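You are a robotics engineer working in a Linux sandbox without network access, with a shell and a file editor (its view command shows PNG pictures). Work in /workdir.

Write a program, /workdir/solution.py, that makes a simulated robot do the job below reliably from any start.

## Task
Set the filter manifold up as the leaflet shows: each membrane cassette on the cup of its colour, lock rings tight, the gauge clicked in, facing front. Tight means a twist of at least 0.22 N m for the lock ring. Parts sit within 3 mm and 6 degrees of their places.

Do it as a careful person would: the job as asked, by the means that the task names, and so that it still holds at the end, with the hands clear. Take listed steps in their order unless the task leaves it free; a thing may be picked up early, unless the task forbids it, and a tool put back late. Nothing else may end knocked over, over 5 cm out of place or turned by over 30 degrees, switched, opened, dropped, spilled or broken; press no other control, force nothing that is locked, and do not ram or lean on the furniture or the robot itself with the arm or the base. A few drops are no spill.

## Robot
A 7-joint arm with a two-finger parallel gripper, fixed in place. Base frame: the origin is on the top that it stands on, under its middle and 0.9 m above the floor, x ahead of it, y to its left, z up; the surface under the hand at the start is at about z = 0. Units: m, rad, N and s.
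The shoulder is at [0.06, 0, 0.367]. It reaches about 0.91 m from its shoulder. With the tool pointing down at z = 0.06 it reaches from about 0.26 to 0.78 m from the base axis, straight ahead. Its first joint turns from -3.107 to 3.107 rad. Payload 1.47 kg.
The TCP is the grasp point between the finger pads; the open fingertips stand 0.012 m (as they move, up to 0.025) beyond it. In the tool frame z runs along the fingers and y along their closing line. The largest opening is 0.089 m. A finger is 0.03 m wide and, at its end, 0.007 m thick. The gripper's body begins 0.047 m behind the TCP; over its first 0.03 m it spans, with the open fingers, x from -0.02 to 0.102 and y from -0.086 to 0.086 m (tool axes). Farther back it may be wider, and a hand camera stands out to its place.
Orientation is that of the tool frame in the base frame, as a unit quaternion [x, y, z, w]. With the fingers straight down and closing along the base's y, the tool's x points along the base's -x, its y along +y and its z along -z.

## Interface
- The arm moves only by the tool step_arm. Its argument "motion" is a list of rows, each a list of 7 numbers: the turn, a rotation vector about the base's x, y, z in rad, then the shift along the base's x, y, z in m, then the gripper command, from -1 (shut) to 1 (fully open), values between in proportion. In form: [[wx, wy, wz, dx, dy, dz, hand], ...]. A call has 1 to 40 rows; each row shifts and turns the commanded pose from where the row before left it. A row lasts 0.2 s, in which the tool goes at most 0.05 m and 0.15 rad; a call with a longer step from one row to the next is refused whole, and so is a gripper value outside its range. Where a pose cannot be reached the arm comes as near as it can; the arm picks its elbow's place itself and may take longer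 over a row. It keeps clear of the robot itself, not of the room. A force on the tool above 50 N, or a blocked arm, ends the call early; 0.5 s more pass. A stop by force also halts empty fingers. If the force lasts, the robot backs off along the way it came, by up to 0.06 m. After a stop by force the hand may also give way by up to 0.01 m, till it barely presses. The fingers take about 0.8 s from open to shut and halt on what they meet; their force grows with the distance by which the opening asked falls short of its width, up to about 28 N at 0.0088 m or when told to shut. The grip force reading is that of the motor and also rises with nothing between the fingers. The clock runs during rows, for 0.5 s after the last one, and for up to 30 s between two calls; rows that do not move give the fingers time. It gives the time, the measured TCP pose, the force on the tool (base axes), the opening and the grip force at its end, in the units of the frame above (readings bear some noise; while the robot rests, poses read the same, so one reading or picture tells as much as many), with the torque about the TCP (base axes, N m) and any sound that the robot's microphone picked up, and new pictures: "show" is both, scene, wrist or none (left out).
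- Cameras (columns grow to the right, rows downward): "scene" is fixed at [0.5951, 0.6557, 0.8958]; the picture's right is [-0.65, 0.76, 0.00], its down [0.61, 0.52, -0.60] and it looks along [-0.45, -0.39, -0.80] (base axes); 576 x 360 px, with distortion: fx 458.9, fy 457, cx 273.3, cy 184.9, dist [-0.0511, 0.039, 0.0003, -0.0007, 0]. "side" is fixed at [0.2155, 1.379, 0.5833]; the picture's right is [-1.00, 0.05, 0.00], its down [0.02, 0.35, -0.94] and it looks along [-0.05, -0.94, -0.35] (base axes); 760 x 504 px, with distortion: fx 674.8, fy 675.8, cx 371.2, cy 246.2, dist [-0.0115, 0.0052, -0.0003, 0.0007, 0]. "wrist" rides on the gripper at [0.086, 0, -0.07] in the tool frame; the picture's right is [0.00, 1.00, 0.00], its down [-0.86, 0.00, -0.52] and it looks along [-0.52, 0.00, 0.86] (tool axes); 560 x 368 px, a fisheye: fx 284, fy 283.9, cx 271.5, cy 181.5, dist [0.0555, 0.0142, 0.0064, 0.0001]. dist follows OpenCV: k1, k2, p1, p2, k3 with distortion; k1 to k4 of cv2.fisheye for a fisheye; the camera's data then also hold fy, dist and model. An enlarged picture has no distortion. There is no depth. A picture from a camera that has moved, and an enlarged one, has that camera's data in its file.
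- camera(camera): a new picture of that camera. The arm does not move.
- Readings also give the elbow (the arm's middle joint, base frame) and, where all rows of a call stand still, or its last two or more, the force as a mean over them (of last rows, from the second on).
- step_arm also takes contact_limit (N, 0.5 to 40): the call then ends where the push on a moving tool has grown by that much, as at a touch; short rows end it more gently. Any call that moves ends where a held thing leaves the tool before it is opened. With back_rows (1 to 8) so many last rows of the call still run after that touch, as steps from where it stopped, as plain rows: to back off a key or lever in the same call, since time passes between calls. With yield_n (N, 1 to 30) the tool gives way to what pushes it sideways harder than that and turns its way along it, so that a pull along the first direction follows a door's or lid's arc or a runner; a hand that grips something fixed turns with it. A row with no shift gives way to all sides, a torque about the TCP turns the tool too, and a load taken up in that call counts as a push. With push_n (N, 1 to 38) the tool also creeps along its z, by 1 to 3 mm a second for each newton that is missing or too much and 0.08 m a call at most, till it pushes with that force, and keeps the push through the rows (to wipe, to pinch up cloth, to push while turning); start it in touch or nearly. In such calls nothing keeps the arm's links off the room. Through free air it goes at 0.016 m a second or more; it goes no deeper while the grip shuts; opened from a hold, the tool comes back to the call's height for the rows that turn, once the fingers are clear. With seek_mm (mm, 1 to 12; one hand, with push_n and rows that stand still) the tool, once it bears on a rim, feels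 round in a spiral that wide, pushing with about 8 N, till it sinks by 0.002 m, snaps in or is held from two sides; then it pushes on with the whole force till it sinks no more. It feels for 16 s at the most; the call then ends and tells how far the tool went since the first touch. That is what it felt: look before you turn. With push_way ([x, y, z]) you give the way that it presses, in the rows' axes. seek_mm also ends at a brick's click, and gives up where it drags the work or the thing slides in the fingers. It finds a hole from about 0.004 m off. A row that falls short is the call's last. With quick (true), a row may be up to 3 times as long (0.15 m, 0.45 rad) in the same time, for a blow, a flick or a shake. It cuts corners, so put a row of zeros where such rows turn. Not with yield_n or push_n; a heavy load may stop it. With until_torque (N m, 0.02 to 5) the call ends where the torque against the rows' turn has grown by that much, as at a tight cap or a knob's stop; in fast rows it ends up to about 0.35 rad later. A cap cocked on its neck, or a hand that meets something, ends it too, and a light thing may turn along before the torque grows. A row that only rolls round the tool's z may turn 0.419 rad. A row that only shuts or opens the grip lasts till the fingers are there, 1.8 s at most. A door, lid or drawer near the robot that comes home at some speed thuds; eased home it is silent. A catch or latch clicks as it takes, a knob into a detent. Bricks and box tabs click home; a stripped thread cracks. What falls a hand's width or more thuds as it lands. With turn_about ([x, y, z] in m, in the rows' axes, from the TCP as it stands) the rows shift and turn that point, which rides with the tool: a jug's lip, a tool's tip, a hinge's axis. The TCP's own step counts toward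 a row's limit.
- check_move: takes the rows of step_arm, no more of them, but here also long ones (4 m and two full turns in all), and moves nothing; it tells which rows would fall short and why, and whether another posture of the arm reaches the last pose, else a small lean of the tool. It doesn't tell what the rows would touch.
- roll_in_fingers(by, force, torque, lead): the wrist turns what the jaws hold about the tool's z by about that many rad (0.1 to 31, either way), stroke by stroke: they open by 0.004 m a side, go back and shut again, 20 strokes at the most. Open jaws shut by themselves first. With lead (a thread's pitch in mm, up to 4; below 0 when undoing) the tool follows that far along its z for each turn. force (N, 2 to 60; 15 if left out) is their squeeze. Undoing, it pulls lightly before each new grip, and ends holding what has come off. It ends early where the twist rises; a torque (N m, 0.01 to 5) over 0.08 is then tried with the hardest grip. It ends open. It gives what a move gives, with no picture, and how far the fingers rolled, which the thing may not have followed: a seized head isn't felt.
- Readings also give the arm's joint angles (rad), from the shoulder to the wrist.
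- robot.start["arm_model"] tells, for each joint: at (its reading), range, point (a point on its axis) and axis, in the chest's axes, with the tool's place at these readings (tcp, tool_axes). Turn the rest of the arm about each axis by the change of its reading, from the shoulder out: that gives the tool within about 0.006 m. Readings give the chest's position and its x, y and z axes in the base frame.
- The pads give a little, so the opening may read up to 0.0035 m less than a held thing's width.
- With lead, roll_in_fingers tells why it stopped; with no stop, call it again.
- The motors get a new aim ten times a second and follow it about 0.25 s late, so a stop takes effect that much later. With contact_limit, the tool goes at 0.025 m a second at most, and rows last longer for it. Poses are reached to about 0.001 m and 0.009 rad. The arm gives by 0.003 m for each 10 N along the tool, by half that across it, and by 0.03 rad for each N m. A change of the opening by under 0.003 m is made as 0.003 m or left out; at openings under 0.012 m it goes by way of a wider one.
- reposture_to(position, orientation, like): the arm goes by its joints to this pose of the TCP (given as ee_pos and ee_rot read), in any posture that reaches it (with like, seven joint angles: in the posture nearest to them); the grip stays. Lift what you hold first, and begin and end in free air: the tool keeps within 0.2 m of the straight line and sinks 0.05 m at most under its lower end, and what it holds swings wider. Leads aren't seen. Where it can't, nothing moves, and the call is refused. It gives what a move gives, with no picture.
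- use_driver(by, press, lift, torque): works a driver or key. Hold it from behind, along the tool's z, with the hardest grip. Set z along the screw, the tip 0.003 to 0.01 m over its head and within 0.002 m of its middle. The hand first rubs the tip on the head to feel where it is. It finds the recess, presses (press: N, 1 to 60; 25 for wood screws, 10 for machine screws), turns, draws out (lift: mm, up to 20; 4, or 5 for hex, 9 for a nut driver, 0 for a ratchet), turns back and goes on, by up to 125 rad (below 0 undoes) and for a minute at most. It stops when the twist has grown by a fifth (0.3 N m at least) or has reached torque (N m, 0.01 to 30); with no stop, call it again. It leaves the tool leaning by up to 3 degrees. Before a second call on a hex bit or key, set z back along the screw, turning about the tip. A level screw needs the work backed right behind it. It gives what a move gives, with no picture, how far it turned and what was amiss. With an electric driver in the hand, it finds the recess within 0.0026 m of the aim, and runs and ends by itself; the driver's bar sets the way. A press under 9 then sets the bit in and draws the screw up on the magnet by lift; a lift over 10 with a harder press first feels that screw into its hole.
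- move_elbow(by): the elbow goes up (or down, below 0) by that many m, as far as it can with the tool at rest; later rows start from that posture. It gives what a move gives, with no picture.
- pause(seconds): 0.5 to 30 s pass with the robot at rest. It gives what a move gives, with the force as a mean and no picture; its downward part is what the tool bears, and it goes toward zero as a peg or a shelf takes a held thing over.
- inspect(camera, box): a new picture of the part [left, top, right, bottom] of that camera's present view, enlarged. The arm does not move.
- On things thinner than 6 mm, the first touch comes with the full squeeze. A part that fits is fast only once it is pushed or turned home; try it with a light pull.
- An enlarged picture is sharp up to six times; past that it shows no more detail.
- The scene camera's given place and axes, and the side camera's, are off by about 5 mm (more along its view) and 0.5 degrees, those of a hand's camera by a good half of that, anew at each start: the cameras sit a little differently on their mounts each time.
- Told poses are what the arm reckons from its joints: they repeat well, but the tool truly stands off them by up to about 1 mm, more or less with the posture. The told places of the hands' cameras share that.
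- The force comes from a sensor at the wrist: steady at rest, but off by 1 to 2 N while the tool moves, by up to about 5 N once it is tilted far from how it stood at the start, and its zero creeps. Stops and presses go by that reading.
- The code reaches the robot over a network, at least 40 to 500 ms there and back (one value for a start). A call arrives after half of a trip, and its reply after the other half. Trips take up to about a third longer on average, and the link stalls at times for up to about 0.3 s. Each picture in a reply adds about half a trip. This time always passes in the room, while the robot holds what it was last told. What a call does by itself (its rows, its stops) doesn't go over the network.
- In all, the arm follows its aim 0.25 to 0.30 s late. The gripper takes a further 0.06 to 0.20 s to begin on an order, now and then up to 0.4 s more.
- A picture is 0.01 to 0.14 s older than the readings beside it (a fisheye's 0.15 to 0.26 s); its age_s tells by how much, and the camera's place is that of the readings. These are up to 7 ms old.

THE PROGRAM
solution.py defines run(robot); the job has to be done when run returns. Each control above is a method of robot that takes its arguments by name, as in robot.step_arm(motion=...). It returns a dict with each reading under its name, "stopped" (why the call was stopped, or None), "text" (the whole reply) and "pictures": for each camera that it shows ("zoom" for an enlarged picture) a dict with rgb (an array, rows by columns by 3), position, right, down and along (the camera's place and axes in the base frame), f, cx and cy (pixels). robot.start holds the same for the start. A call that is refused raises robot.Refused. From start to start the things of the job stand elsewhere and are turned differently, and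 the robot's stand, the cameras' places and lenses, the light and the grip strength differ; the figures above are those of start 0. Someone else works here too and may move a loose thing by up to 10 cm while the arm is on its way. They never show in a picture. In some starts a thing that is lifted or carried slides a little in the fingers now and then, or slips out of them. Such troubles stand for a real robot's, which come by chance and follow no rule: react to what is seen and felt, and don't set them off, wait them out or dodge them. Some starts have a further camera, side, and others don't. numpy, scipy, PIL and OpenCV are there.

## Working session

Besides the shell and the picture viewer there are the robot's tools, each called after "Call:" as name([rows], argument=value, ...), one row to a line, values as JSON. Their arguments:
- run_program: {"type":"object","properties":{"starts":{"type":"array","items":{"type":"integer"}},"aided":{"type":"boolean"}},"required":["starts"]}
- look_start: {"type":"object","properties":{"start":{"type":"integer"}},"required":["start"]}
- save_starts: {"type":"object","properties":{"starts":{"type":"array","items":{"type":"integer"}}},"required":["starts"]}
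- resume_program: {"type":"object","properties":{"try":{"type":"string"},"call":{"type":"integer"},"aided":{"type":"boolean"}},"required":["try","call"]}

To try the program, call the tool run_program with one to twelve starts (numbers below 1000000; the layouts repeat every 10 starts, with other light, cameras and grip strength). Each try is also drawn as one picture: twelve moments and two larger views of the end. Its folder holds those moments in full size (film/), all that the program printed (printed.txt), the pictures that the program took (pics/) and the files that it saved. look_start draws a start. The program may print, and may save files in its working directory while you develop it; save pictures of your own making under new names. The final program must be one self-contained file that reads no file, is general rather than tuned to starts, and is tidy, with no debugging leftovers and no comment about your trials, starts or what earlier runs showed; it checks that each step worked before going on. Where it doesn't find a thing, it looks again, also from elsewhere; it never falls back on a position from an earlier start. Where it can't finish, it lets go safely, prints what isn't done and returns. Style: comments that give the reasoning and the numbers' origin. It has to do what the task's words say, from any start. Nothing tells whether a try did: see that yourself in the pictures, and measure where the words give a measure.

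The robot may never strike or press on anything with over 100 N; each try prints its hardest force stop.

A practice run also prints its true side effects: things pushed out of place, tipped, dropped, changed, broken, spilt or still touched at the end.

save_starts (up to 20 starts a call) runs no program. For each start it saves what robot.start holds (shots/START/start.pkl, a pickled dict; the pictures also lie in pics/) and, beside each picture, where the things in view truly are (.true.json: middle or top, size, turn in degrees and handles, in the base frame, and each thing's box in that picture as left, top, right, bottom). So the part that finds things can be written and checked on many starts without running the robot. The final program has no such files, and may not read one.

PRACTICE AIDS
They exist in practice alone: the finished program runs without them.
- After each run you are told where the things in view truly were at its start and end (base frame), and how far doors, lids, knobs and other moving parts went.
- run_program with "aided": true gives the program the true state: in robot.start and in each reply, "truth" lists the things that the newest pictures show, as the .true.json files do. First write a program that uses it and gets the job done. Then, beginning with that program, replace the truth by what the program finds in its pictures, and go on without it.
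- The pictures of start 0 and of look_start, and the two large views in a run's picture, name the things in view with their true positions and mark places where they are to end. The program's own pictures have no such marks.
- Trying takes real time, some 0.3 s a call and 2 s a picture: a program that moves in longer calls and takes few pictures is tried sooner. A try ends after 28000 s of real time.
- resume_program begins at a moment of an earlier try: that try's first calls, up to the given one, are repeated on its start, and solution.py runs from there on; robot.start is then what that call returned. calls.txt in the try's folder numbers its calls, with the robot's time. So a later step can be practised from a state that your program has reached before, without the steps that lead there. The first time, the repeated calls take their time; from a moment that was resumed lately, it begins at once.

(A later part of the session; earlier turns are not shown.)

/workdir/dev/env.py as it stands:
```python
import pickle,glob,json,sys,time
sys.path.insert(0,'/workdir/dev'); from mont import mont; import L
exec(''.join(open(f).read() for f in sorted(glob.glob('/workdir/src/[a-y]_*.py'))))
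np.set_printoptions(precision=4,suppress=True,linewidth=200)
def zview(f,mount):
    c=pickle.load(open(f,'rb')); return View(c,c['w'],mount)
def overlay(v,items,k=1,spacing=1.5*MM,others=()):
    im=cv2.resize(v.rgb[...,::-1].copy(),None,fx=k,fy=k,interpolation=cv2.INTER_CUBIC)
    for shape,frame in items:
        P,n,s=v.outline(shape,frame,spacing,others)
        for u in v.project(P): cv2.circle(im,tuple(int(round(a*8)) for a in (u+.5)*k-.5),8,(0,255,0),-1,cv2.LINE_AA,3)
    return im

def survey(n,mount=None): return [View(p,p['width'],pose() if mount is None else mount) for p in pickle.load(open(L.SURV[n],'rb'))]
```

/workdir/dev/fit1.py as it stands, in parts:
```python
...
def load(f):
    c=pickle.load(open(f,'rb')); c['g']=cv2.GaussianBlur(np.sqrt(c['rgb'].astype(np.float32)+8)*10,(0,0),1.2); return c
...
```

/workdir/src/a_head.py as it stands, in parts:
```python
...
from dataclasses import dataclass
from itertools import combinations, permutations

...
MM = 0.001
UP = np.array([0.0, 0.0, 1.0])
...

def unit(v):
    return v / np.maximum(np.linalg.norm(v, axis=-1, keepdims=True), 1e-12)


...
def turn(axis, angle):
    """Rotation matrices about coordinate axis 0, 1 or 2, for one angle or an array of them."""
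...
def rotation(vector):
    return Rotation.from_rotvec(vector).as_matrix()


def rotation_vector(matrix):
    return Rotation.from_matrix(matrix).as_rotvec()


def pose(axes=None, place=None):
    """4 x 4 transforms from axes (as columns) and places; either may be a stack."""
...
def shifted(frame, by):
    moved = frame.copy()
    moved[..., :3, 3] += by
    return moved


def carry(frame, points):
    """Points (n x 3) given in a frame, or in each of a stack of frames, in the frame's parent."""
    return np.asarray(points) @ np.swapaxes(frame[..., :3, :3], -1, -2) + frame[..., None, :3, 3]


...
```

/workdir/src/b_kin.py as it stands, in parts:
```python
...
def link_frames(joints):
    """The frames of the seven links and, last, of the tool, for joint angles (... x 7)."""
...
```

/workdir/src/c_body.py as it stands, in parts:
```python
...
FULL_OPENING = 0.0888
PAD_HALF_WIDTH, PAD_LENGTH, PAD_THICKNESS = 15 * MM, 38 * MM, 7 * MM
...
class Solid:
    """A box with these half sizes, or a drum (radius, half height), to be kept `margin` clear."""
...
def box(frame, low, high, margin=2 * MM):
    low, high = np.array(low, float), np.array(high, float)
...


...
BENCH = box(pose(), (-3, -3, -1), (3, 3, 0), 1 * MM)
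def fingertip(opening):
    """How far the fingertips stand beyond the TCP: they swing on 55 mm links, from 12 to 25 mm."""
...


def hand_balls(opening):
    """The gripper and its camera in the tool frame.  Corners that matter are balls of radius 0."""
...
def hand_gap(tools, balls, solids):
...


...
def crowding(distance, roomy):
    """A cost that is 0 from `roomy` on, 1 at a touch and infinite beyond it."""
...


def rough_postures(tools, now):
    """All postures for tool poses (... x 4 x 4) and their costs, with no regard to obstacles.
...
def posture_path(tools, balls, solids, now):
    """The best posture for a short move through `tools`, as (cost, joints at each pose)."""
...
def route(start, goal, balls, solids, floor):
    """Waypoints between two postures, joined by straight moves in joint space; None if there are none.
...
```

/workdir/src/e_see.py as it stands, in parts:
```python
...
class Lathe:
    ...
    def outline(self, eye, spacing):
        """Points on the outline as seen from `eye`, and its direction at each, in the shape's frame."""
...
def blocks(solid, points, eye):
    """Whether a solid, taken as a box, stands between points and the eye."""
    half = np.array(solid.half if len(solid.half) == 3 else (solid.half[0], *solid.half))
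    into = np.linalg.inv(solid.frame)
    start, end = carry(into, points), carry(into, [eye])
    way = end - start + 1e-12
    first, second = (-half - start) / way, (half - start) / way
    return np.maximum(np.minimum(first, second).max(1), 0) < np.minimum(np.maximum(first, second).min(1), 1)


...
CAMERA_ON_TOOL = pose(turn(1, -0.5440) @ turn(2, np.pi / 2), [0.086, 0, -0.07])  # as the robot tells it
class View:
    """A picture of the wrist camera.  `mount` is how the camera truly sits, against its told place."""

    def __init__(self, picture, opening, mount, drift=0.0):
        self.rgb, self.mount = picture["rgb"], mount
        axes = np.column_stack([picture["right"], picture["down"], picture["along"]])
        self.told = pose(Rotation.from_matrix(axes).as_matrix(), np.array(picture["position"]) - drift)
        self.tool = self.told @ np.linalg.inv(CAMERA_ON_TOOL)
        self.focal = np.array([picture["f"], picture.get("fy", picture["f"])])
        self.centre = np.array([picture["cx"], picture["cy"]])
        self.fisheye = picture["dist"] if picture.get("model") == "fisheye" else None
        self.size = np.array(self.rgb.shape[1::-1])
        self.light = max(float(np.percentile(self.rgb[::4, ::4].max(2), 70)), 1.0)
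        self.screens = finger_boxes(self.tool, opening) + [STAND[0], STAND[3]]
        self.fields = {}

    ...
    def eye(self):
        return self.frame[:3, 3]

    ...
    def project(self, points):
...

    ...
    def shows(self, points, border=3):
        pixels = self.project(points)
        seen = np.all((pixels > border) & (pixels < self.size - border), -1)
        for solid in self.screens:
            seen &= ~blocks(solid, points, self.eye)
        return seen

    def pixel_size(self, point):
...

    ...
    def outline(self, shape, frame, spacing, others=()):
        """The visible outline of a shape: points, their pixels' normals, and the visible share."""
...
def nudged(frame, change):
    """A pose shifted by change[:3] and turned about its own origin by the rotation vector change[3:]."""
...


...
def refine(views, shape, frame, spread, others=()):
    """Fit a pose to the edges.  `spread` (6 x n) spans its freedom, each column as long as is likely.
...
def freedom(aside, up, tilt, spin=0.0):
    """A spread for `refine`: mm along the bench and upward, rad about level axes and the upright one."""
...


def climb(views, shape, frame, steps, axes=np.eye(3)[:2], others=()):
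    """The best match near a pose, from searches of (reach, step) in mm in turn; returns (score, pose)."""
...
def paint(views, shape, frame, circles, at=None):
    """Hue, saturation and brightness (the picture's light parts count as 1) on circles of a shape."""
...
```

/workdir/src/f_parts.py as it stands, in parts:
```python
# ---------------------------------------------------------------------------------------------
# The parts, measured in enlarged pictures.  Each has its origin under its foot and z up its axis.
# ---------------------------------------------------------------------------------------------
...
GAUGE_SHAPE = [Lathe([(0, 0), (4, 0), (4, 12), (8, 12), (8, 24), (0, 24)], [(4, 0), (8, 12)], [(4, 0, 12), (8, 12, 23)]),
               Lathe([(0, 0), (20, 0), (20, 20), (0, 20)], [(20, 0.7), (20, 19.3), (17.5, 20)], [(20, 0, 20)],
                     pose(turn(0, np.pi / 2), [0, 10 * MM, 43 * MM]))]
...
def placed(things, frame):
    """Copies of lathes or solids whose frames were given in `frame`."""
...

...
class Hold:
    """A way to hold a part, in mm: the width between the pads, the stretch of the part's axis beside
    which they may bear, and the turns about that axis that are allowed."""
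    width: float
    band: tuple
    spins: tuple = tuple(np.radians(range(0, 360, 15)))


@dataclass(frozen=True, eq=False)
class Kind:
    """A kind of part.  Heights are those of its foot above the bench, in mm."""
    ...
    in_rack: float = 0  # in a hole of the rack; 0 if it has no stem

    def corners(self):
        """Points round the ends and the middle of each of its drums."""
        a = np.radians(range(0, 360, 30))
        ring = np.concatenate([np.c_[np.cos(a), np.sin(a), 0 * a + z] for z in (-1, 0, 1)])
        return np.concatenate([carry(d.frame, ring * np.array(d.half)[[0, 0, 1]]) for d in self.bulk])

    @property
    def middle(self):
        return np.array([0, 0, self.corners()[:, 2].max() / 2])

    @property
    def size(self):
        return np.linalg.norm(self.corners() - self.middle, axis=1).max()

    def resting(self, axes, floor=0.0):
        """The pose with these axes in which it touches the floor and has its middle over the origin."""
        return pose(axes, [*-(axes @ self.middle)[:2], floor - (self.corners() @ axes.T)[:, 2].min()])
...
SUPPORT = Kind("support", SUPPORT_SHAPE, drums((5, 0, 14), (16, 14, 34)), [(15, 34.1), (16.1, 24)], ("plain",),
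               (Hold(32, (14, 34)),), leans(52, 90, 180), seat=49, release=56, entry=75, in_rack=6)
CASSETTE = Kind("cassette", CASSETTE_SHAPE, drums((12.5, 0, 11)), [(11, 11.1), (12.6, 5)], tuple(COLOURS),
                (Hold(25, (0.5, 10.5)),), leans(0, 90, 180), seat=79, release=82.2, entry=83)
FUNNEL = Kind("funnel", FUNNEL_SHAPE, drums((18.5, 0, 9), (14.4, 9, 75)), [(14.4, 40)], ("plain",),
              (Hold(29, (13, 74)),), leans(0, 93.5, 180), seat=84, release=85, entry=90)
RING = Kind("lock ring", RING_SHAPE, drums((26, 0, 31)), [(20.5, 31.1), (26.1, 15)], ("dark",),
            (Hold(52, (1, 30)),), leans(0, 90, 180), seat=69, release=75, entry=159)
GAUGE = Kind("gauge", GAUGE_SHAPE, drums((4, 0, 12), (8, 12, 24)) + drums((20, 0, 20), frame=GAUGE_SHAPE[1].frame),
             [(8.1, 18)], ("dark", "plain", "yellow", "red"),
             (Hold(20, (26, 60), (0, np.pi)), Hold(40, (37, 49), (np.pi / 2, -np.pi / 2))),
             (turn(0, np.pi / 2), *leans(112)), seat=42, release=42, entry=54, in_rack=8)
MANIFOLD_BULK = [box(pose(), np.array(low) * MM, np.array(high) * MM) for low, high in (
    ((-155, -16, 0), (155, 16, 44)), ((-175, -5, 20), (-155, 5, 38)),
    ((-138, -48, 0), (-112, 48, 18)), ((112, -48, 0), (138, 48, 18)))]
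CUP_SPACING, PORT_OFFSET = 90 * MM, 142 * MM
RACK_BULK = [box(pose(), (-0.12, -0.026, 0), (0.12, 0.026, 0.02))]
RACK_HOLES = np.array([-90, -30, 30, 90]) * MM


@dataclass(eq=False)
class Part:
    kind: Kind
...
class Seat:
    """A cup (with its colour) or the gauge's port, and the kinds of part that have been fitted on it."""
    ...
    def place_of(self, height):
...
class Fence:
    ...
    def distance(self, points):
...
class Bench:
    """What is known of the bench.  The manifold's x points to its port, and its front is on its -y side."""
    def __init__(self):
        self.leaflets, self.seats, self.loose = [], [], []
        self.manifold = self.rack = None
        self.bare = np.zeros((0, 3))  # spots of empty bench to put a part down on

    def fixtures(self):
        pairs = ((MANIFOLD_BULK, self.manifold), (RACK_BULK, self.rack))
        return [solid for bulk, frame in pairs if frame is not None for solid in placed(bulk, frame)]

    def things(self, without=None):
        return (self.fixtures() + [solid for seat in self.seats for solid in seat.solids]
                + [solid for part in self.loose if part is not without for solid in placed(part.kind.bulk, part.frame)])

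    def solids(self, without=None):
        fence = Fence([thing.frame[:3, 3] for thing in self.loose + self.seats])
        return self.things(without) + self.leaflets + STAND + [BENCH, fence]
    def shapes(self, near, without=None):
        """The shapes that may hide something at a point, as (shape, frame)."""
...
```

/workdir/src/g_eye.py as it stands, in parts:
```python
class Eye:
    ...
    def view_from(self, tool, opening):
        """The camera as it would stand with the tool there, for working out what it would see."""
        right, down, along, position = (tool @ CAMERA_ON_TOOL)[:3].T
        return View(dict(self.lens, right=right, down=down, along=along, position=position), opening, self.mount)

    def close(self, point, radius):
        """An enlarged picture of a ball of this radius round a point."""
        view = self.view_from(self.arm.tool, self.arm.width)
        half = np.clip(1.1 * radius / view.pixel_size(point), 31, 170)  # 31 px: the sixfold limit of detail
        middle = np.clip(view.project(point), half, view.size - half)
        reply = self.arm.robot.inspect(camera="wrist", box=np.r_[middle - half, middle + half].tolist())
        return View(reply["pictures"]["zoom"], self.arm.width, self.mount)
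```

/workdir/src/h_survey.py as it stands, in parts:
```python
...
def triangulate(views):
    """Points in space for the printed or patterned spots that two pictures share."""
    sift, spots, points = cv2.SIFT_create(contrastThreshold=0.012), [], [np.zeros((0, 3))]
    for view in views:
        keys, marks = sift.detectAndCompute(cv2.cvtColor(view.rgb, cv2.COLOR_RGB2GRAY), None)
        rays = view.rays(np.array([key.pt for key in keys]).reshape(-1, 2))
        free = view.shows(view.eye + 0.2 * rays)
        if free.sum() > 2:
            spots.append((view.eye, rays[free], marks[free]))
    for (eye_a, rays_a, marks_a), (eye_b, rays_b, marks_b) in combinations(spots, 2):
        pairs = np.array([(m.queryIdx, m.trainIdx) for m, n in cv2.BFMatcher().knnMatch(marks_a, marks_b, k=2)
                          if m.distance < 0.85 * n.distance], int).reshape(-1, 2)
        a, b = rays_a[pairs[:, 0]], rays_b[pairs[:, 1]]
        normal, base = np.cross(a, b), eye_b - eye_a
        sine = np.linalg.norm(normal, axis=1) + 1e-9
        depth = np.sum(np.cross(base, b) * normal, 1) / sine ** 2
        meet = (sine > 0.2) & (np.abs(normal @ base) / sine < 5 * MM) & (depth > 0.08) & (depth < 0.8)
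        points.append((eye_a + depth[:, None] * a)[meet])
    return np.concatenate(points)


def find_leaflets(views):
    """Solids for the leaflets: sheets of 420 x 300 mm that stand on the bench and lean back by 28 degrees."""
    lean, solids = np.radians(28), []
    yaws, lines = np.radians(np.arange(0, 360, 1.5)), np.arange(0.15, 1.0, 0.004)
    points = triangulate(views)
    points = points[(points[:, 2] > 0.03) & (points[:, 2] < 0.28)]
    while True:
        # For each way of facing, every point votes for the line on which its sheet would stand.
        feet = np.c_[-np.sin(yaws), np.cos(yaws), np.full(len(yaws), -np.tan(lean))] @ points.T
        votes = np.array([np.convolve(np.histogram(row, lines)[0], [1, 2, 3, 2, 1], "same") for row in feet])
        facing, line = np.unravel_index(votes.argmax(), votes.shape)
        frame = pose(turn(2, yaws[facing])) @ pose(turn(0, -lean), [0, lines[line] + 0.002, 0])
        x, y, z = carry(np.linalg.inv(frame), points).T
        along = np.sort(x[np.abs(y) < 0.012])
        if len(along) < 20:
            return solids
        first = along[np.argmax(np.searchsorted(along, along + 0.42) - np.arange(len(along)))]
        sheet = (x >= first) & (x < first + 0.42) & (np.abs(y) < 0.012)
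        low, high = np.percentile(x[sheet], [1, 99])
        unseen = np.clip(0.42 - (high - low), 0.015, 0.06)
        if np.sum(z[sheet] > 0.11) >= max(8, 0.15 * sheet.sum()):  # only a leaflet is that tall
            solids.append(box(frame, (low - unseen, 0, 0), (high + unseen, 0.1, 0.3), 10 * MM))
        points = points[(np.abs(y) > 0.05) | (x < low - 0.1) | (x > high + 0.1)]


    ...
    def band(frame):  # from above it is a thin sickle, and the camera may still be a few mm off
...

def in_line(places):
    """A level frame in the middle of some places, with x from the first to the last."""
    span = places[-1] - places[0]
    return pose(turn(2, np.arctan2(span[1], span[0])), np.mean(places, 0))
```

```bash
cd /workdir && python3 - <<'E'
p='src/e_see.py'; s=open(p).read()
s=s.replace("carry(into, points), carry(into, [eye])\n    way = end","carry(into, points), carry(into, np.atleast_2d(eye))\n    way = end")
open(p,'w').write(s)
p='src/h_survey.py'; s=open(p).read()
s=s.replace('"""Points in space for the printed or patterned spots that two pictures share."""','"""Points in space for the printed or patterned spots that two pictures share, and where they were seen from."""')
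s=s.replace("[np.zeros((0, 3))]\n    for view in views:\n        keys","[np.zeros((0, 6))]\n    for view in views:\n        keys")
s=s.replace('''        points.append((eye_a + depth[:, None] * a)[meet])
    return np.concatenate(points)''','''        points.append(np.c_[eye_a + depth[:, None] * a, eye_a + 0 * a][meet])
    return np.hsplit(np.concatenate(points), 2)''')
s=s.replace('''    points = triangulate(views)
    points = points[(points[:, 2] > 0.03) & (points[:, 2] < 0.28)]
    while True:
''','''    points, eyes = triangulate(views)
    left = (points[:, 2] > 0.03) & (points[:, 2] < 0.28)
    while True:
        points, eyes = points[left], eyes[left]
''')
s=s.replace('''        if np.sum(z[sheet] > 0.11)''','''        left = (np.abs(y) > 0.05) | (x < low - 0.1) | (x > high + 0.1)
        if np.sum(z[sheet] > 0.11)''').replace('''        points = points[(np.abs(y) > 0.05) | (x < low - 0.1) | (x > high + 0.1)]
''','''            left &= ~blocks(solids[-1], eyes + unit(points - eyes), eyes)  # its look-alike panels give false points
''')
open(p,'w').write(s)

p='src/f_parts.py'; s=open(p).read()
s=s.replace('''which they may bear, and the turns about that axis that are allowed."""
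    width: float
    band: tuple
    spins: tuple = tuple(np.radians(range(0, 360, 15)))''','''which they may bear, and the hand's turn about that axis (for a part that isn't round)."""
    width: float
    band: tuple
    spin: float = 0.0''')
s=s.replace("(Hold(20, (26, 60), (0, np.pi)), Hold(40, (37, 49), (np.pi / 2, -np.pi / 2))),","tuple(Hold(*((40, (37, 49)) if k % 2 else (20, (26, 60))), k * np.pi / 2) for k in range(4)),")
s=s.replace('''    def corners(self):''','''    @cached_property
    def corners(self):''').replace("self.corners()","self.corners").replace('''    @property
    def middle(self):
        return np.array([0, 0, self''','''    @cached_property
    def middle(self):
        return np.array([0, 0, self''').replace('''    @property
    def size(self):''','''    @cached_property
    def size(self):''').replace("@dataclass(frozen=True, eq=False)\nclass Kind","@dataclass(eq=False)\nclass Kind")
s=s.replace('''RACK_BULK = [box(pose(), (-0.12, -0.026, 0), (0.12, 0.026, 0.02))]
RACK_HOLES = np.array([-90, -30, 30, 90]) * MM
''','''HOLE_SPACING, RACK_WIDTH, RACK_HEIGHT = 60 * MM, 52 * MM, 20 * MM
''')
s=s.replace('''        self.leaflets, self.seats, self.loose = [], [], []
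        self.manifold = self.rack = None
''','''        self.leaflets, self.seats, self.loose = [], [], []
        self.manifold = None
        self.holes = []  # places on the bench under the rack's holes
''')
a=s.index("    def fixtures("); b=s.index("    def things(")
s=s[:a]+'''    def fixtures(self):
        """The manifold's body and the rack, which is known piece by piece from its holes."""
        solids = [] if self.manifold is None else placed(MANIFOLD_BULK, self.manifold)
        for hole in self.holes:
            nearest = sorted(self.holes, key=lambda other: np.linalg.norm(other - hole))[:2]
            half = np.array([HOLE_SPACING, RACK_WIDTH, RACK_HEIGHT]) / 2
            solids.append(Solid(pose(in_line(nearest)[:3, :3], hole + half * UP), tuple(half)))
        return solids

'''+s[b:]
open(p,'w').write(s)
p='src/h_survey.py'; s=open(p).read()
a=s.index("\n\ndef in_line"); t=s[a:]; open(p,'w').write(s[:a])
open('src/a_head.py','a').write(t)
s=open('src/a_head.py').read().replace("from itertools","from functools import cache, cached_property\nfrom itertools"); open('src/a_head.py','w').write(s)
E
cat > src/d_arm.py <<'E'


# ---------------------------------------------------------------------------------------------
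# The arm.
# ---------------------------------------------------------------------------------------------
class Arm:
    """Moves in absolute poses.  The robot's rows are relative, so the commanded pose is tracked."""

    def __init__(self, robot):
        self.robot = robot
        self.state = robot.start
        self.aim = self.tool
        self.opening = self.width
        self.at_rest = False
        self.holding = None  # the width of what the fingers hold
        self.heard = ""

    @property
    def tool(self):
        return pose(Rotation.from_quat(self.state["ee_rot"]).as_matrix(), self.state["ee_pos"])

    @property
    def joints(self):
        return np.array(self.state["joint angles"])

    @property
    def width(self):
        return self.state["grip_width"]

    def note(self, reply):
        """Take in a reply; False if the robot stopped early.  Fingers that close on mean a lost part."""
        self.state, self.at_rest = reply, False
        self.heard += str(reply.get("heard") or "")
        if reply["stopped"]:
            self.aim = self.tool
        if self.holding is not None and (self.width < self.holding - 7 * MM or "left the tool" in str(reply["stopped"])):
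            raise Slipped("the part slipped out of the fingers")
        return not reply["stopped"]

    def rest(self):
        """Wait till the arm stands still: it follows 0.3 s late, and pictures are up to 0.26 s old."""
        if not self.at_rest:
            self.note(self.robot.pause(seconds=0.5))
            self.at_rest = True

    def rows(self, start, end, step, step_angle):
        shift, spin = end[:3, 3] - start[:3, 3], rotation_vector(end[:3, :3] @ start[:3, :3].T)
        count = int(max(1, np.ceil(np.linalg.norm(shift) / step), np.ceil(np.linalg.norm(spin) / step_angle)))
        return [np.r_[spin / count, shift / count, 2 * self.opening / FULL_OPENING - 1].tolist()] * count

    def move(self, target, step=0.02, step_angle=0.14, **limits):
        """Go straight to a pose, in rows of at most these steps; False if the robot stopped on the way."""
        rows, self.aim = self.rows(self.aim, target, step, step_angle), target
        return all(self.note(self.robot.step_arm(motion=rows[i:i + 40], **limits)) for i in range(0, len(rows), 40))

    def grip(self, opening):
        self.opening = float(np.clip(opening, 0, FULL_OPENING))
        self.move(self.aim)

    def reaches(self, targets):
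        """Whether the controller can go straight through these poses from the present posture."""
        rows = [self.rows(a, b, np.inf, np.inf)[0] for a, b in zip([self.aim, *targets], targets)]
        return "would fall short" not in self.robot.check_move(motion=rows)

    def repose(self, joints):
        tool = link_frames(joints)[-1]
        try:
            reply = self.robot.reposture_to(position=tool[:3, 3].tolist(), like=joints.tolist(),
                                            orientation=Rotation.from_matrix(tool[:3, :3]).as_quat().tolist())
        except self.robot.Refused:
            return False
        self.aim = tool
        return self.note(reply)

    def travel(self, goal, balls, solids, floor):
        """Go to a posture round the solids; False if there is no way or the robot stopped.

        The controller does not see the room, so it is only given legs that are short enough
        to leave it no choice of its own.
        """
        waypoints = route(self.joints, goal, balls, solids, floor)
        for waypoint in waypoints or []:
            start = self.joints
            legs = int(np.ceil((np.abs(waypoint - start) / [1.2, 0.8, 1.2, 0.8, 1.6, 1.2, 6.2]).max() + 1e-6))
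            if not all(self.repose(q) for q in np.linspace(start, waypoint, legs + 1)[1:]):
                return False
        return waypoints is not None
E
python3 - <<'E'
p='/workdir/src/a_head.py'; s=open(p).read()
s=s.replace('''def unit(v):''','''class Slipped(Failed):
    """The part in the fingers got away."""


def unit(v):''')
open(p,'w').write(s)
E
git mv 2>/dev/null; rm src/g_eye.py; mv src/h_survey.py src/g_survey.py
cat > src/h_eye.py <<'E'


# ---------------------------------------------------------------------------------------------
# The wrist camera.
# ---------------------------------------------------------------------------------------------
class Eye:
    """Takes pictures with the arm at rest and measures things in them."""

    def __init__(self, arm, bench):
        self.arm, self.bench = arm, bench
        self.mount = pose()
        self.drifts = []
        self.lens = arm.robot.camera(camera="wrist")["pictures"]["wrist"]

    def view_from(self, tool, opening):
        """The camera as it would stand with the tool there, for working out what it would see."""
        right, down, along, position = (tool @ CAMERA_ON_TOOL)[:3].T
        picture = dict(self.lens, right=right, down=down, along=along, position=position)
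        return View(picture, opening, self.mount, self.bench.leaflets)

    def developed(self, picture):
        """The camera's told place is steadily about 1 mm off the tool's, which is what the arm goes by."""
        self.drifts.append(picture["position"] - (self.arm.tool @ CAMERA_ON_TOOL)[:3, 3])
        picture = dict(picture, position=picture["position"] - np.mean(self.drifts[-20:], 0))
        return View(picture, self.arm.width, self.mount, self.bench.leaflets)

    def wide(self):
        self.arm.rest()
        return self.developed(self.arm.robot.camera(camera="wrist")["pictures"]["wrist"])

    def close(self, point, radius):
        """An enlarged picture of a ball of this radius round a point."""
        self.arm.rest()
        view = self.view_from(self.arm.tool, self.arm.width)
        half = np.clip(1.1 * radius / view.pixel_size(point), 31, 170)  # 31 px: the sixfold limit of detail
        middle = np.clip(view.project(point), half, view.size - half)
        reply = self.arm.robot.inspect(camera="wrist", box=np.r_[middle - half, middle + half].tolist())
        return self.developed(reply["pictures"]["zoom"])

    def calibrate(self, sightings, places):
        """Work out the camera's mount, and the places, from (number of a place, view, where it appeared).

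        A sighting is good to 0.4 mm across the line of sight and 1 mm along it; the mount is told to
        2.5 mm and 0.3 degrees, and things stand on the bench, at z = 0, to the arm's 0.5 mm.
        """
        seen = [(i, view.told, carry(np.linalg.inv(view.frame), [point])[0]) for i, view, point in sightings]

        def unpack(x):
            return nudged(pose(), x[:6] * np.repeat([2.5 * MM, 0.005], 3)), places + x[6:].reshape(-1, 3) * MM

        def misses(x):
            mount, moved = unpack(x)
            found = [x[:6], moved[:, 2] / (0.5 * MM)]
            for i, told, local in seen:
                miss = carry(np.linalg.inv(told @ mount), moved[i:i + 1])[0] - local
                depth = miss @ unit(local) * unit(local)
                found.append(2 * np.arcsinh(((miss - depth) / (0.4 * MM) + depth / MM) / 2))
            return np.concatenate(found)

        self.mount[:], places = unpack(least_squares(misses, np.zeros(6 + places.size)).x)
        return places


def turned(kind, frame, axis, angle):
    """A part's pose after a turn about an axis through its middle."""
    middle = carry(frame, [kind.middle])[0]
    return pose(rotation(angle * axis), middle) @ shifted(frame, -middle)


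def locate(views, kind, frame, reach, others, yaws=(0,)):
    """Measure a part that rests within `reach` mm of a pose, give or take a turn; returns (pose, quality)."""
    upright = kind is not GAUGE and abs(frame[2, 2]) > 0.99
    tries = [climb(views, kind.shape, turned(kind, frame, UP, yaw), [(reach, 1.5), (1.5, 0.5)], others=others)
             for yaw in ((0,) if upright else yaws)]
    frame = max(tries, key=lambda item: item[0])[1]
    return refine(views, kind.shape, frame, freedom(2, 0.7, 0.015, 0 if upright else 0.08), others)


def dial_side_up(views, frame):
    """The gauge's pose with the white dial, not the black back, on its -y side."""
    case = GAUGE_SHAPE[1].frame
    front, back = (np.sum(paint(views, GAUGE_SHAPE, frame, [(12, z)], case)[:, 2].clip(0, 0.7) - 0.35) for z in (20.1, -0.1))
    return frame if front >= back else frame @ pose(turn(2, np.pi))
E
python3 - <<'E'
p='/workdir/src/e_see.py'; s=open(p).read()
s=s.replace("def __init__(self, picture, opening, mount, drift=0.0):","def __init__(self, picture, opening, mount, leaflets=()):").replace('np.array(picture["position"]) - drift)','picture["position"])')
s=s.replace("self.rgb, self.mount = picture[\"rgb\"], mount","self.rgb, self.mount, self.leaflets = picture[\"rgb\"], mount, leaflets").replace("for solid in self.screens:","for solid in [*self.screens, *self.leaflets]:")
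open(p,'w').write(s)
E
cat > src/i_plan.py <<'E'


# ---------------------------------------------------------------------------------------------
# Choosing grasps.  A grasp is the tool's pose in the part's frame.  The hand may lean about the
# fingers' closing line by any angle, which serves beside the stand, far out, and for fallen parts.
# ---------------------------------------------------------------------------------------------
FINGER_GAP = 6 * MM  # between a part and each open finger; parts are measured to about 1 mm
SQUEEZE = 10 * MM  # asking for 8.8 mm less than a part's width gives the full grip
CLEAR_HEIGHT = 0.095  # the tallest loose part, a funnel, is 75 mm high
SPINS = pose(turn(2, np.radians(range(0, 360, 15))))


@cache
def grasp_groups(kind):
    """For each hold and lean, the grasps that are firm and leave the palm clear: (hold, grasps, costs)."""
    groups = []
    for hold in kind.holds:
        width = hold.width * MM
        axis = np.arange(*hold.band, 0.5)[:, None] * MM * UP
        for lean in np.radians(range(-150, 151, 15)):
            # The part's axis passes through one of these points of the pad, at any height.
            pads = np.array([(x, 0, -back) for x, back in ((0, 0), (-9, 0), (9, 0), (0, 8), (0, 16))]) * MM
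            pads = pads[:1 if lean == 0 else 5] + fingertip(width) * UP
            heights = np.arange(hold.band[0] - 4, hold.band[1], 1.0 if lean == 0 else 2.0) * MM
            axes = turn(2, hold.spin) @ turn(1, np.pi + lean)
            grasps = pose(axes, (heights[:, None, None] * UP - pads @ axes.T).reshape(-1, 3))
            x, _, z = np.moveaxis(carry(np.linalg.inv(grasps), axis) - fingertip(width) * UP, -1, 0)
            touch = (np.abs(x) < PAD_HALF_WIDTH - MM) & (z < 0) & (z > 2 * MM - PAD_LENGTH)
            length = touch.sum(1) * 0.5 * MM
            centre = (touch @ axis[:, 2]) / np.maximum(touch.sum(1), 1)
            costs = 1.3 * abs(lean) + 6 * MM / (length + MM) + 8 * np.abs(centre - kind.middle[2])
            costs += 15 * np.abs(np.sum(touch * x, 1)) / np.maximum(touch.sum(1), 1)
            palm = hand_gap(grasps, hand_balls(width + 2 * FINGER_GAP), kind.bulk)
            good = (length >= (9 if hold.width == 40 else 4) * MM) & (palm > 0)
            if good.any():
                groups.append((hold, grasps[good], costs[good]))
    return sorted(groups, key=lambda group: group[2].min())


@dataclass(eq=False)
class Stop:
    """Where a part is picked up or put down: the poses it may have there, and how far it must rise to be free."""
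    frames: np.ndarray
    rise: float
    landmark: tuple = None  # (shape, pose) of what the camera should see there
    seat: Seat = None


def stop_at(kind, frames, rise, landmark=None, seat=None):
    frames = np.reshape(frames, (-1, 1, 4, 4))
    return Stop((frames if kind is GAUGE else frames @ SPINS).reshape(-1, 4, 4), rise, landmark, seat)


def seat_stop(kind, seat):
    rise = (kind.entry - kind.release + 9) * MM
    return stop_at(kind, seat.place_of(kind.release), rise, (seat.shape, seat.frame), seat)


def part_stop(part):
    return stop_at(part.kind, part.frame, 0.02, (part.kind.shape, part.frame))


def way_in(tools, rise):
    """Four poses for each tool pose: hovering over all loose things, halfway, straight above, and itself."""
    above = shifted(tools, rise * UP)
    hover = shifted(above, -max(0.06 - rise, 0.015) * tools[..., :3, 2])
    hover[..., 2, 3] = np.maximum(hover[..., 2, 3], CLEAR_HEIGHT + 0.025)
    return np.stack([hover, (hover + above) / 2, above, tools], -3)


@dataclass(eq=False)
class Leg:
    """The way in to a stop: the tool's poses, the posture at the first of them, and the part's pose at the last."""
    cost: float
    tools: np.ndarray
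    joints: np.ndarray
    frame: np.ndarray


class Planner:
    def __init__(self, arm, eye, bench):
        self.arm, self.eye, self.bench = arm, eye, bench
        self.refused = []  # tool poses that the robot would not go to

    def hand_costs(self, part, hold, grasps, stop):
        """The ways in for all grasps and all the stop's poses, and what each costs in nearness to other things."""
        solids, balls = self.bench.solids(part), hand_balls(hold.width * MM + 2 * FINGER_GAP)
        balls = np.r_[balls, balls[balls[:, 3] == 0][:4] * [1, 0.9, 1, 1]] if False else balls
        ways = way_in(stop.frames @ grasps[:, None], stop.rise)
        # What the part stands on is meant to be close.  The tips stand further out once they have closed.
        under = [solid for solid in solids if solid.distance(stop.frames[0, :3, 3]) < 0.03 or solid is BENCH]
        shut = hand_balls(hold.width * MM)
        costs = np.where(hand_gap(ways[:, :, 3], np.r_[balls, shut[shut[:, 3] == 0]], under) < 0, np.inf, 0.0)
        free = np.isfinite(costs)
        room = hand_gap(ways[free], balls, [solid for solid in solids if solid not in under]).min(1, initial=1)
        carried = (ways @ np.linalg.inv(grasps)[:, None, None])[free][:, :2]
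        room = np.minimum(room, hand_gap(carried, np.c_[part.kind.corners, 0 * part.kind.corners[:, 0]], solids).min(1) + 0.006)
        costs[free] = 1.5 * crowding(room, 0.012)
        for tool in self.refused:
            costs[np.abs(ways[:, :, 3] - tool).max((-1, -2)) < 0.02] = np.inf
        return ways, costs

    def best_leg(self, part, hold, ways, costs, stop):
        """The best of the ways in for one grasp, counting the arm's posture and the camera's view."""
        opening, best = hold.width * MM + 2 * FINGER_GAP, Leg(np.inf, None, None, None)
        free = np.flatnonzero(np.isfinite(costs))
        rough = costs[free] + rough_postures(ways[free][:, ::3], self.arm.joints)[1].min(-1).max(-1)
        for i, estimate in sorted(zip(free, rough), key=lambda item: item[1])[:10]:
            if estimate >= best.cost:
                break
            cost, joints = posture_path(ways[i], hand_balls(opening), self.bench.solids(part), self.arm.joints)
            if np.isfinite(cost) and stop.landmark:
                others = self.bench.shapes(stop.frames[0, :3, 3], stop.seat or part)
                share = self.eye.view_from(ways[i, 0], opening).outline(*stop.landmark, 5 * MM, others)[2]
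                cost += 3 * max(0.8 - share, 0)
            if cost + costs[i] < best.cost:
                best = Leg(cost + costs[i], ways[i], joints[0], stop.frames[i])
        return best

    def leg(self, part, hold, grasp, stop):
        """The way to put a held part down at a stop, or None."""
        ways, costs = self.hand_costs(part, hold, grasp[None], stop)
        leg = self.best_leg(part, hold, ways[0], costs[0], stop) if np.isfinite(costs).any() else None
        return leg if leg and np.isfinite(leg.cost) else None

    def transfer(self, part, start, goal):
        """The best grasp that serves at both stops, as (hold, grasp, leg at the start), or None."""
        best, least = None, np.inf
        for hold, grasps, costs in grasp_groups(part.kind):
            if least < costs.min() + 1.0:  # two legs cost about 1 at the best
                break
            ends = []
            for stop in (start, goal):
                ways, more = self.hand_costs(part, hold, grasps, stop)
                free = np.isfinite(more).any(1)
                ends = [(w[free], m[free], s) for w, m, s in ends + [(ways, more, stop)]]
                grasps, costs = grasps[free], costs[free]
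                if not free.any():
                    break
            # A higher grasp often clears more turns of the hand, and so more postures of the arm.
            promise = costs + sum(more.min(1, initial=9) + np.isinf(more).mean(1) for _, more, _ in ends)
            widest = np.argsort(sum(np.isinf(more).mean(1) for _, more, _ in ends) + 0.01 * costs)
            for i in dict.fromkeys([*np.argsort(promise)[:1], *widest[:1]]):
                first = self.best_leg(part, hold, ends[0][0][i], ends[0][1][i], start)
                if costs[i] + first.cost < least:
                    total = costs[i] + first.cost + self.best_leg(part, hold, ends[1][0][i], ends[1][1][i], goal).cost
                    if total < least:
                        best, least = (hold, grasps[i], first), total
        return best

    def stroke(self, seat, part):
        """The longest turn of an upright hand round a lock ring, as (tool pose at its start, angle, hover posture).

        The pads take the ring's top 7 mm, which keeps the palm 2 mm above the funnel with the ring home.
        """
        opening = RING.holds[0].width * MM + 2 * FINGER_GAP
        balls, solids = hand_balls(opening), self.bench.solids(part)
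        tools = seat.place_of(RING.seat + 24) @ SPINS[::-1] @ pose(turn(1, np.pi), fingertip(RING.holds[0].width * MM) * UP)
        costs = crowding(hand_gap(tools, balls, [s for s in solids if s.distance(seat.place_of(100)[:3, 3]) > 0.01]), 0.008)
        for tool in self.refused:
            costs[np.abs(tools - tool).max((-1, -2)) < 0.02] = np.inf
        options = []
        for steps in (12, 9, 6, 4, 2):
            for first in range(len(tools)):
                turns = np.arange(first, first + steps + 1) % len(tools)
                if np.isfinite(costs[turns]).all():
                    path = np.array([shifted(tools[first], 0.075 * UP), *tools[turns]])
                    cost, joints = posture_path(path, balls, solids, self.arm.joints)
                    options.append((cost + costs[turns].max() + 6 / steps, first, steps, joints))
            best = min(options, key=lambda option: option[0], default=[np.inf])
            if best[0] < 6 / steps + 1.5:
                break
        return (tools[best[1]], np.radians(15 * best[2]), best[3][0]) if np.isfinite(best[0]) else None
E
sed -i '/if False else balls/d' src/i_plan.py
cat > dev/plan.py <<'E'
exec(open('/workdir/dev/env.py').read())
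class FA:
    joints=np.array([0,-.3,0,2.3,0,1.1,0]); robot=None
def world(n):
    T=L.things(n); B=Bench(); V=survey(n); B.leaflets=find_leaflets(V)
    m=[t for t in T if t['name']=='filter manifold'][0]; M=B.manifold=pose(turn(2,np.radians(m['yaw'])),[*m['centre'][:2],0])@pose(place=[.01,0,0])
    B.seats=[Seat(c,M@pose(place=[x,0,0]),[]) for c,x in (('blue',-.09),('yellow',0),('red',.09),('port',.142))]
    for k in (SUPPORT,CASSETTE,FUNNEL,RING,GAUGE):
        for t in T:
            if t['name'].endswith(k.name):
                B.loose.append(Part(k,pose(turn(2,np.radians(t['yaw'])),[*t['centre'][:2],k.in_rack*MM]),t['name'].split()[0]))
                if k.in_rack: B.holes.append(np.array([*t['centre'][:2],0]))
    E=Eye.__new__(Eye); E.bench=B; E.mount=pose(); E.lens=pickle.load(open(L.SURV[n],'rb'))[0]
    return B,Planner(FA(),E,B)
def desc(g): 
    z=g[:3,2]; return 'lean %3.0f'%np.degrees(np.arctan2(g[2,0],-z[2]))
if __name__=='__main__':
  for n in map(int,sys.argv[1:]):
    B,P=world(n); print('==',n)
    for k in (SUPPORT,CASSETTE,FUNNEL,RING,GAUGE):
        s=k.name[:4]+': '
        for seat in (B.seats[3:] if k is GAUGE else B.seats[:3]):
            part=[p for p in B.loose if p.kind is k and (k is not CASSETTE or p.shade==seat.name)][0]
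            t=time.time(); r=P.transfer(part,part_stop(part),seat_stop(k,seat)); t=time.time()-t
            if r:
                hold,g,leg=r; l2=P.leg(part,hold,g,seat_stop(k,seat)); low=carry(g,hand_balls(hold.width*MM)[hand_balls(hold.width*MM)[:,3]==0][:4,:3])[:,2].min()
                s+=f'[{desc(g)} low {low*1000:.0f} {leg.cost:.1f} {l2.cost:.1f} {t:.0f}s'
            else: s+=f'[NONE {t:.0f}s'
            B.loose.remove(part)
            if k is RING:
                t=time.time(); r=P.stroke(seat,None); s+=' stroke '+(f'{np.degrees(r[1]):.0f}' if r else 'NONE')+f' {time.time()-t:.0f}s'
            s+='] '; seat.stack.append(k)
        print(s,flush=True)
E
python3 dev/plan.py 3 9
```

```text
== 3
supp: [lean  -0 low 21 0.9 0.1 1s] [lean  -0 low 21 0.5 0.5 1s] [lean  -0 low 21 0.2 0.6 1s] 
cass: [lean  -0 low 1 0.2 0.1 1s] [lean  -0 low 1 0.3 0.5 1s] [lean -15 low 3 0.2 0.2 1s] 
funn: [lean  -0 low 20 0.1 0.1 3s] [lean  -0 low 20 0.1 0.5 5s] [lean  -0 low 20 0.1 0.6 3s] 
lock: [lean  -0 low 17 0.2 0.3 1s stroke 180 1s] [lean  -0 low 17 0.2 0.7 1s stroke 180 1s] [lean  -0 low 17 0.2 0.8 2s stroke 180 1s] 
gaug: [lean  -0 low 25 0.3 0.5 0s] 
== 9
supp: [lean -15 low 18 1.0 0.2 1s] [lean  15 low 18 0.8 0.4 2s] [lean -15 low 18 0.9 0.3 2s] 
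cass: [lean  -0 low 1 0.2 0.1 0s] [lean  -0 low 1 0.2 0.2 1s] [lean -15 low 3 0.2 0.3 1s] 
funn: [lean  -0 low 20 0.1 0.1 6s] [lean  -0 low 20 0.2 0.2 2s] [lean -15 low 16 0.2 0.2 14s] 
lock: [lean  -0 low 17 0.2 0.3 1s stroke 180 1s] [lean  -0 low 18 0.2 0.3 1s stroke 180 1s] [lean -15 low 17 0.2 0.5 3s stroke 90 0s] 
gaug: [NONE 1s] 
```

```bash
cd /workdir; ls; wc -l src/*.py
```

```text
dev
pics
runs
shots
solution.py
src
start0
   85 src/a_head.py
   75 src/b_kin.py
  190 src/c_body.py
   87 src/d_arm.py
  279 src/e_see.py
  175 src/f_parts.py
  141 src/g_survey.py
   83 src/h_eye.py
  172 src/i_plan.py
 1287 total
```

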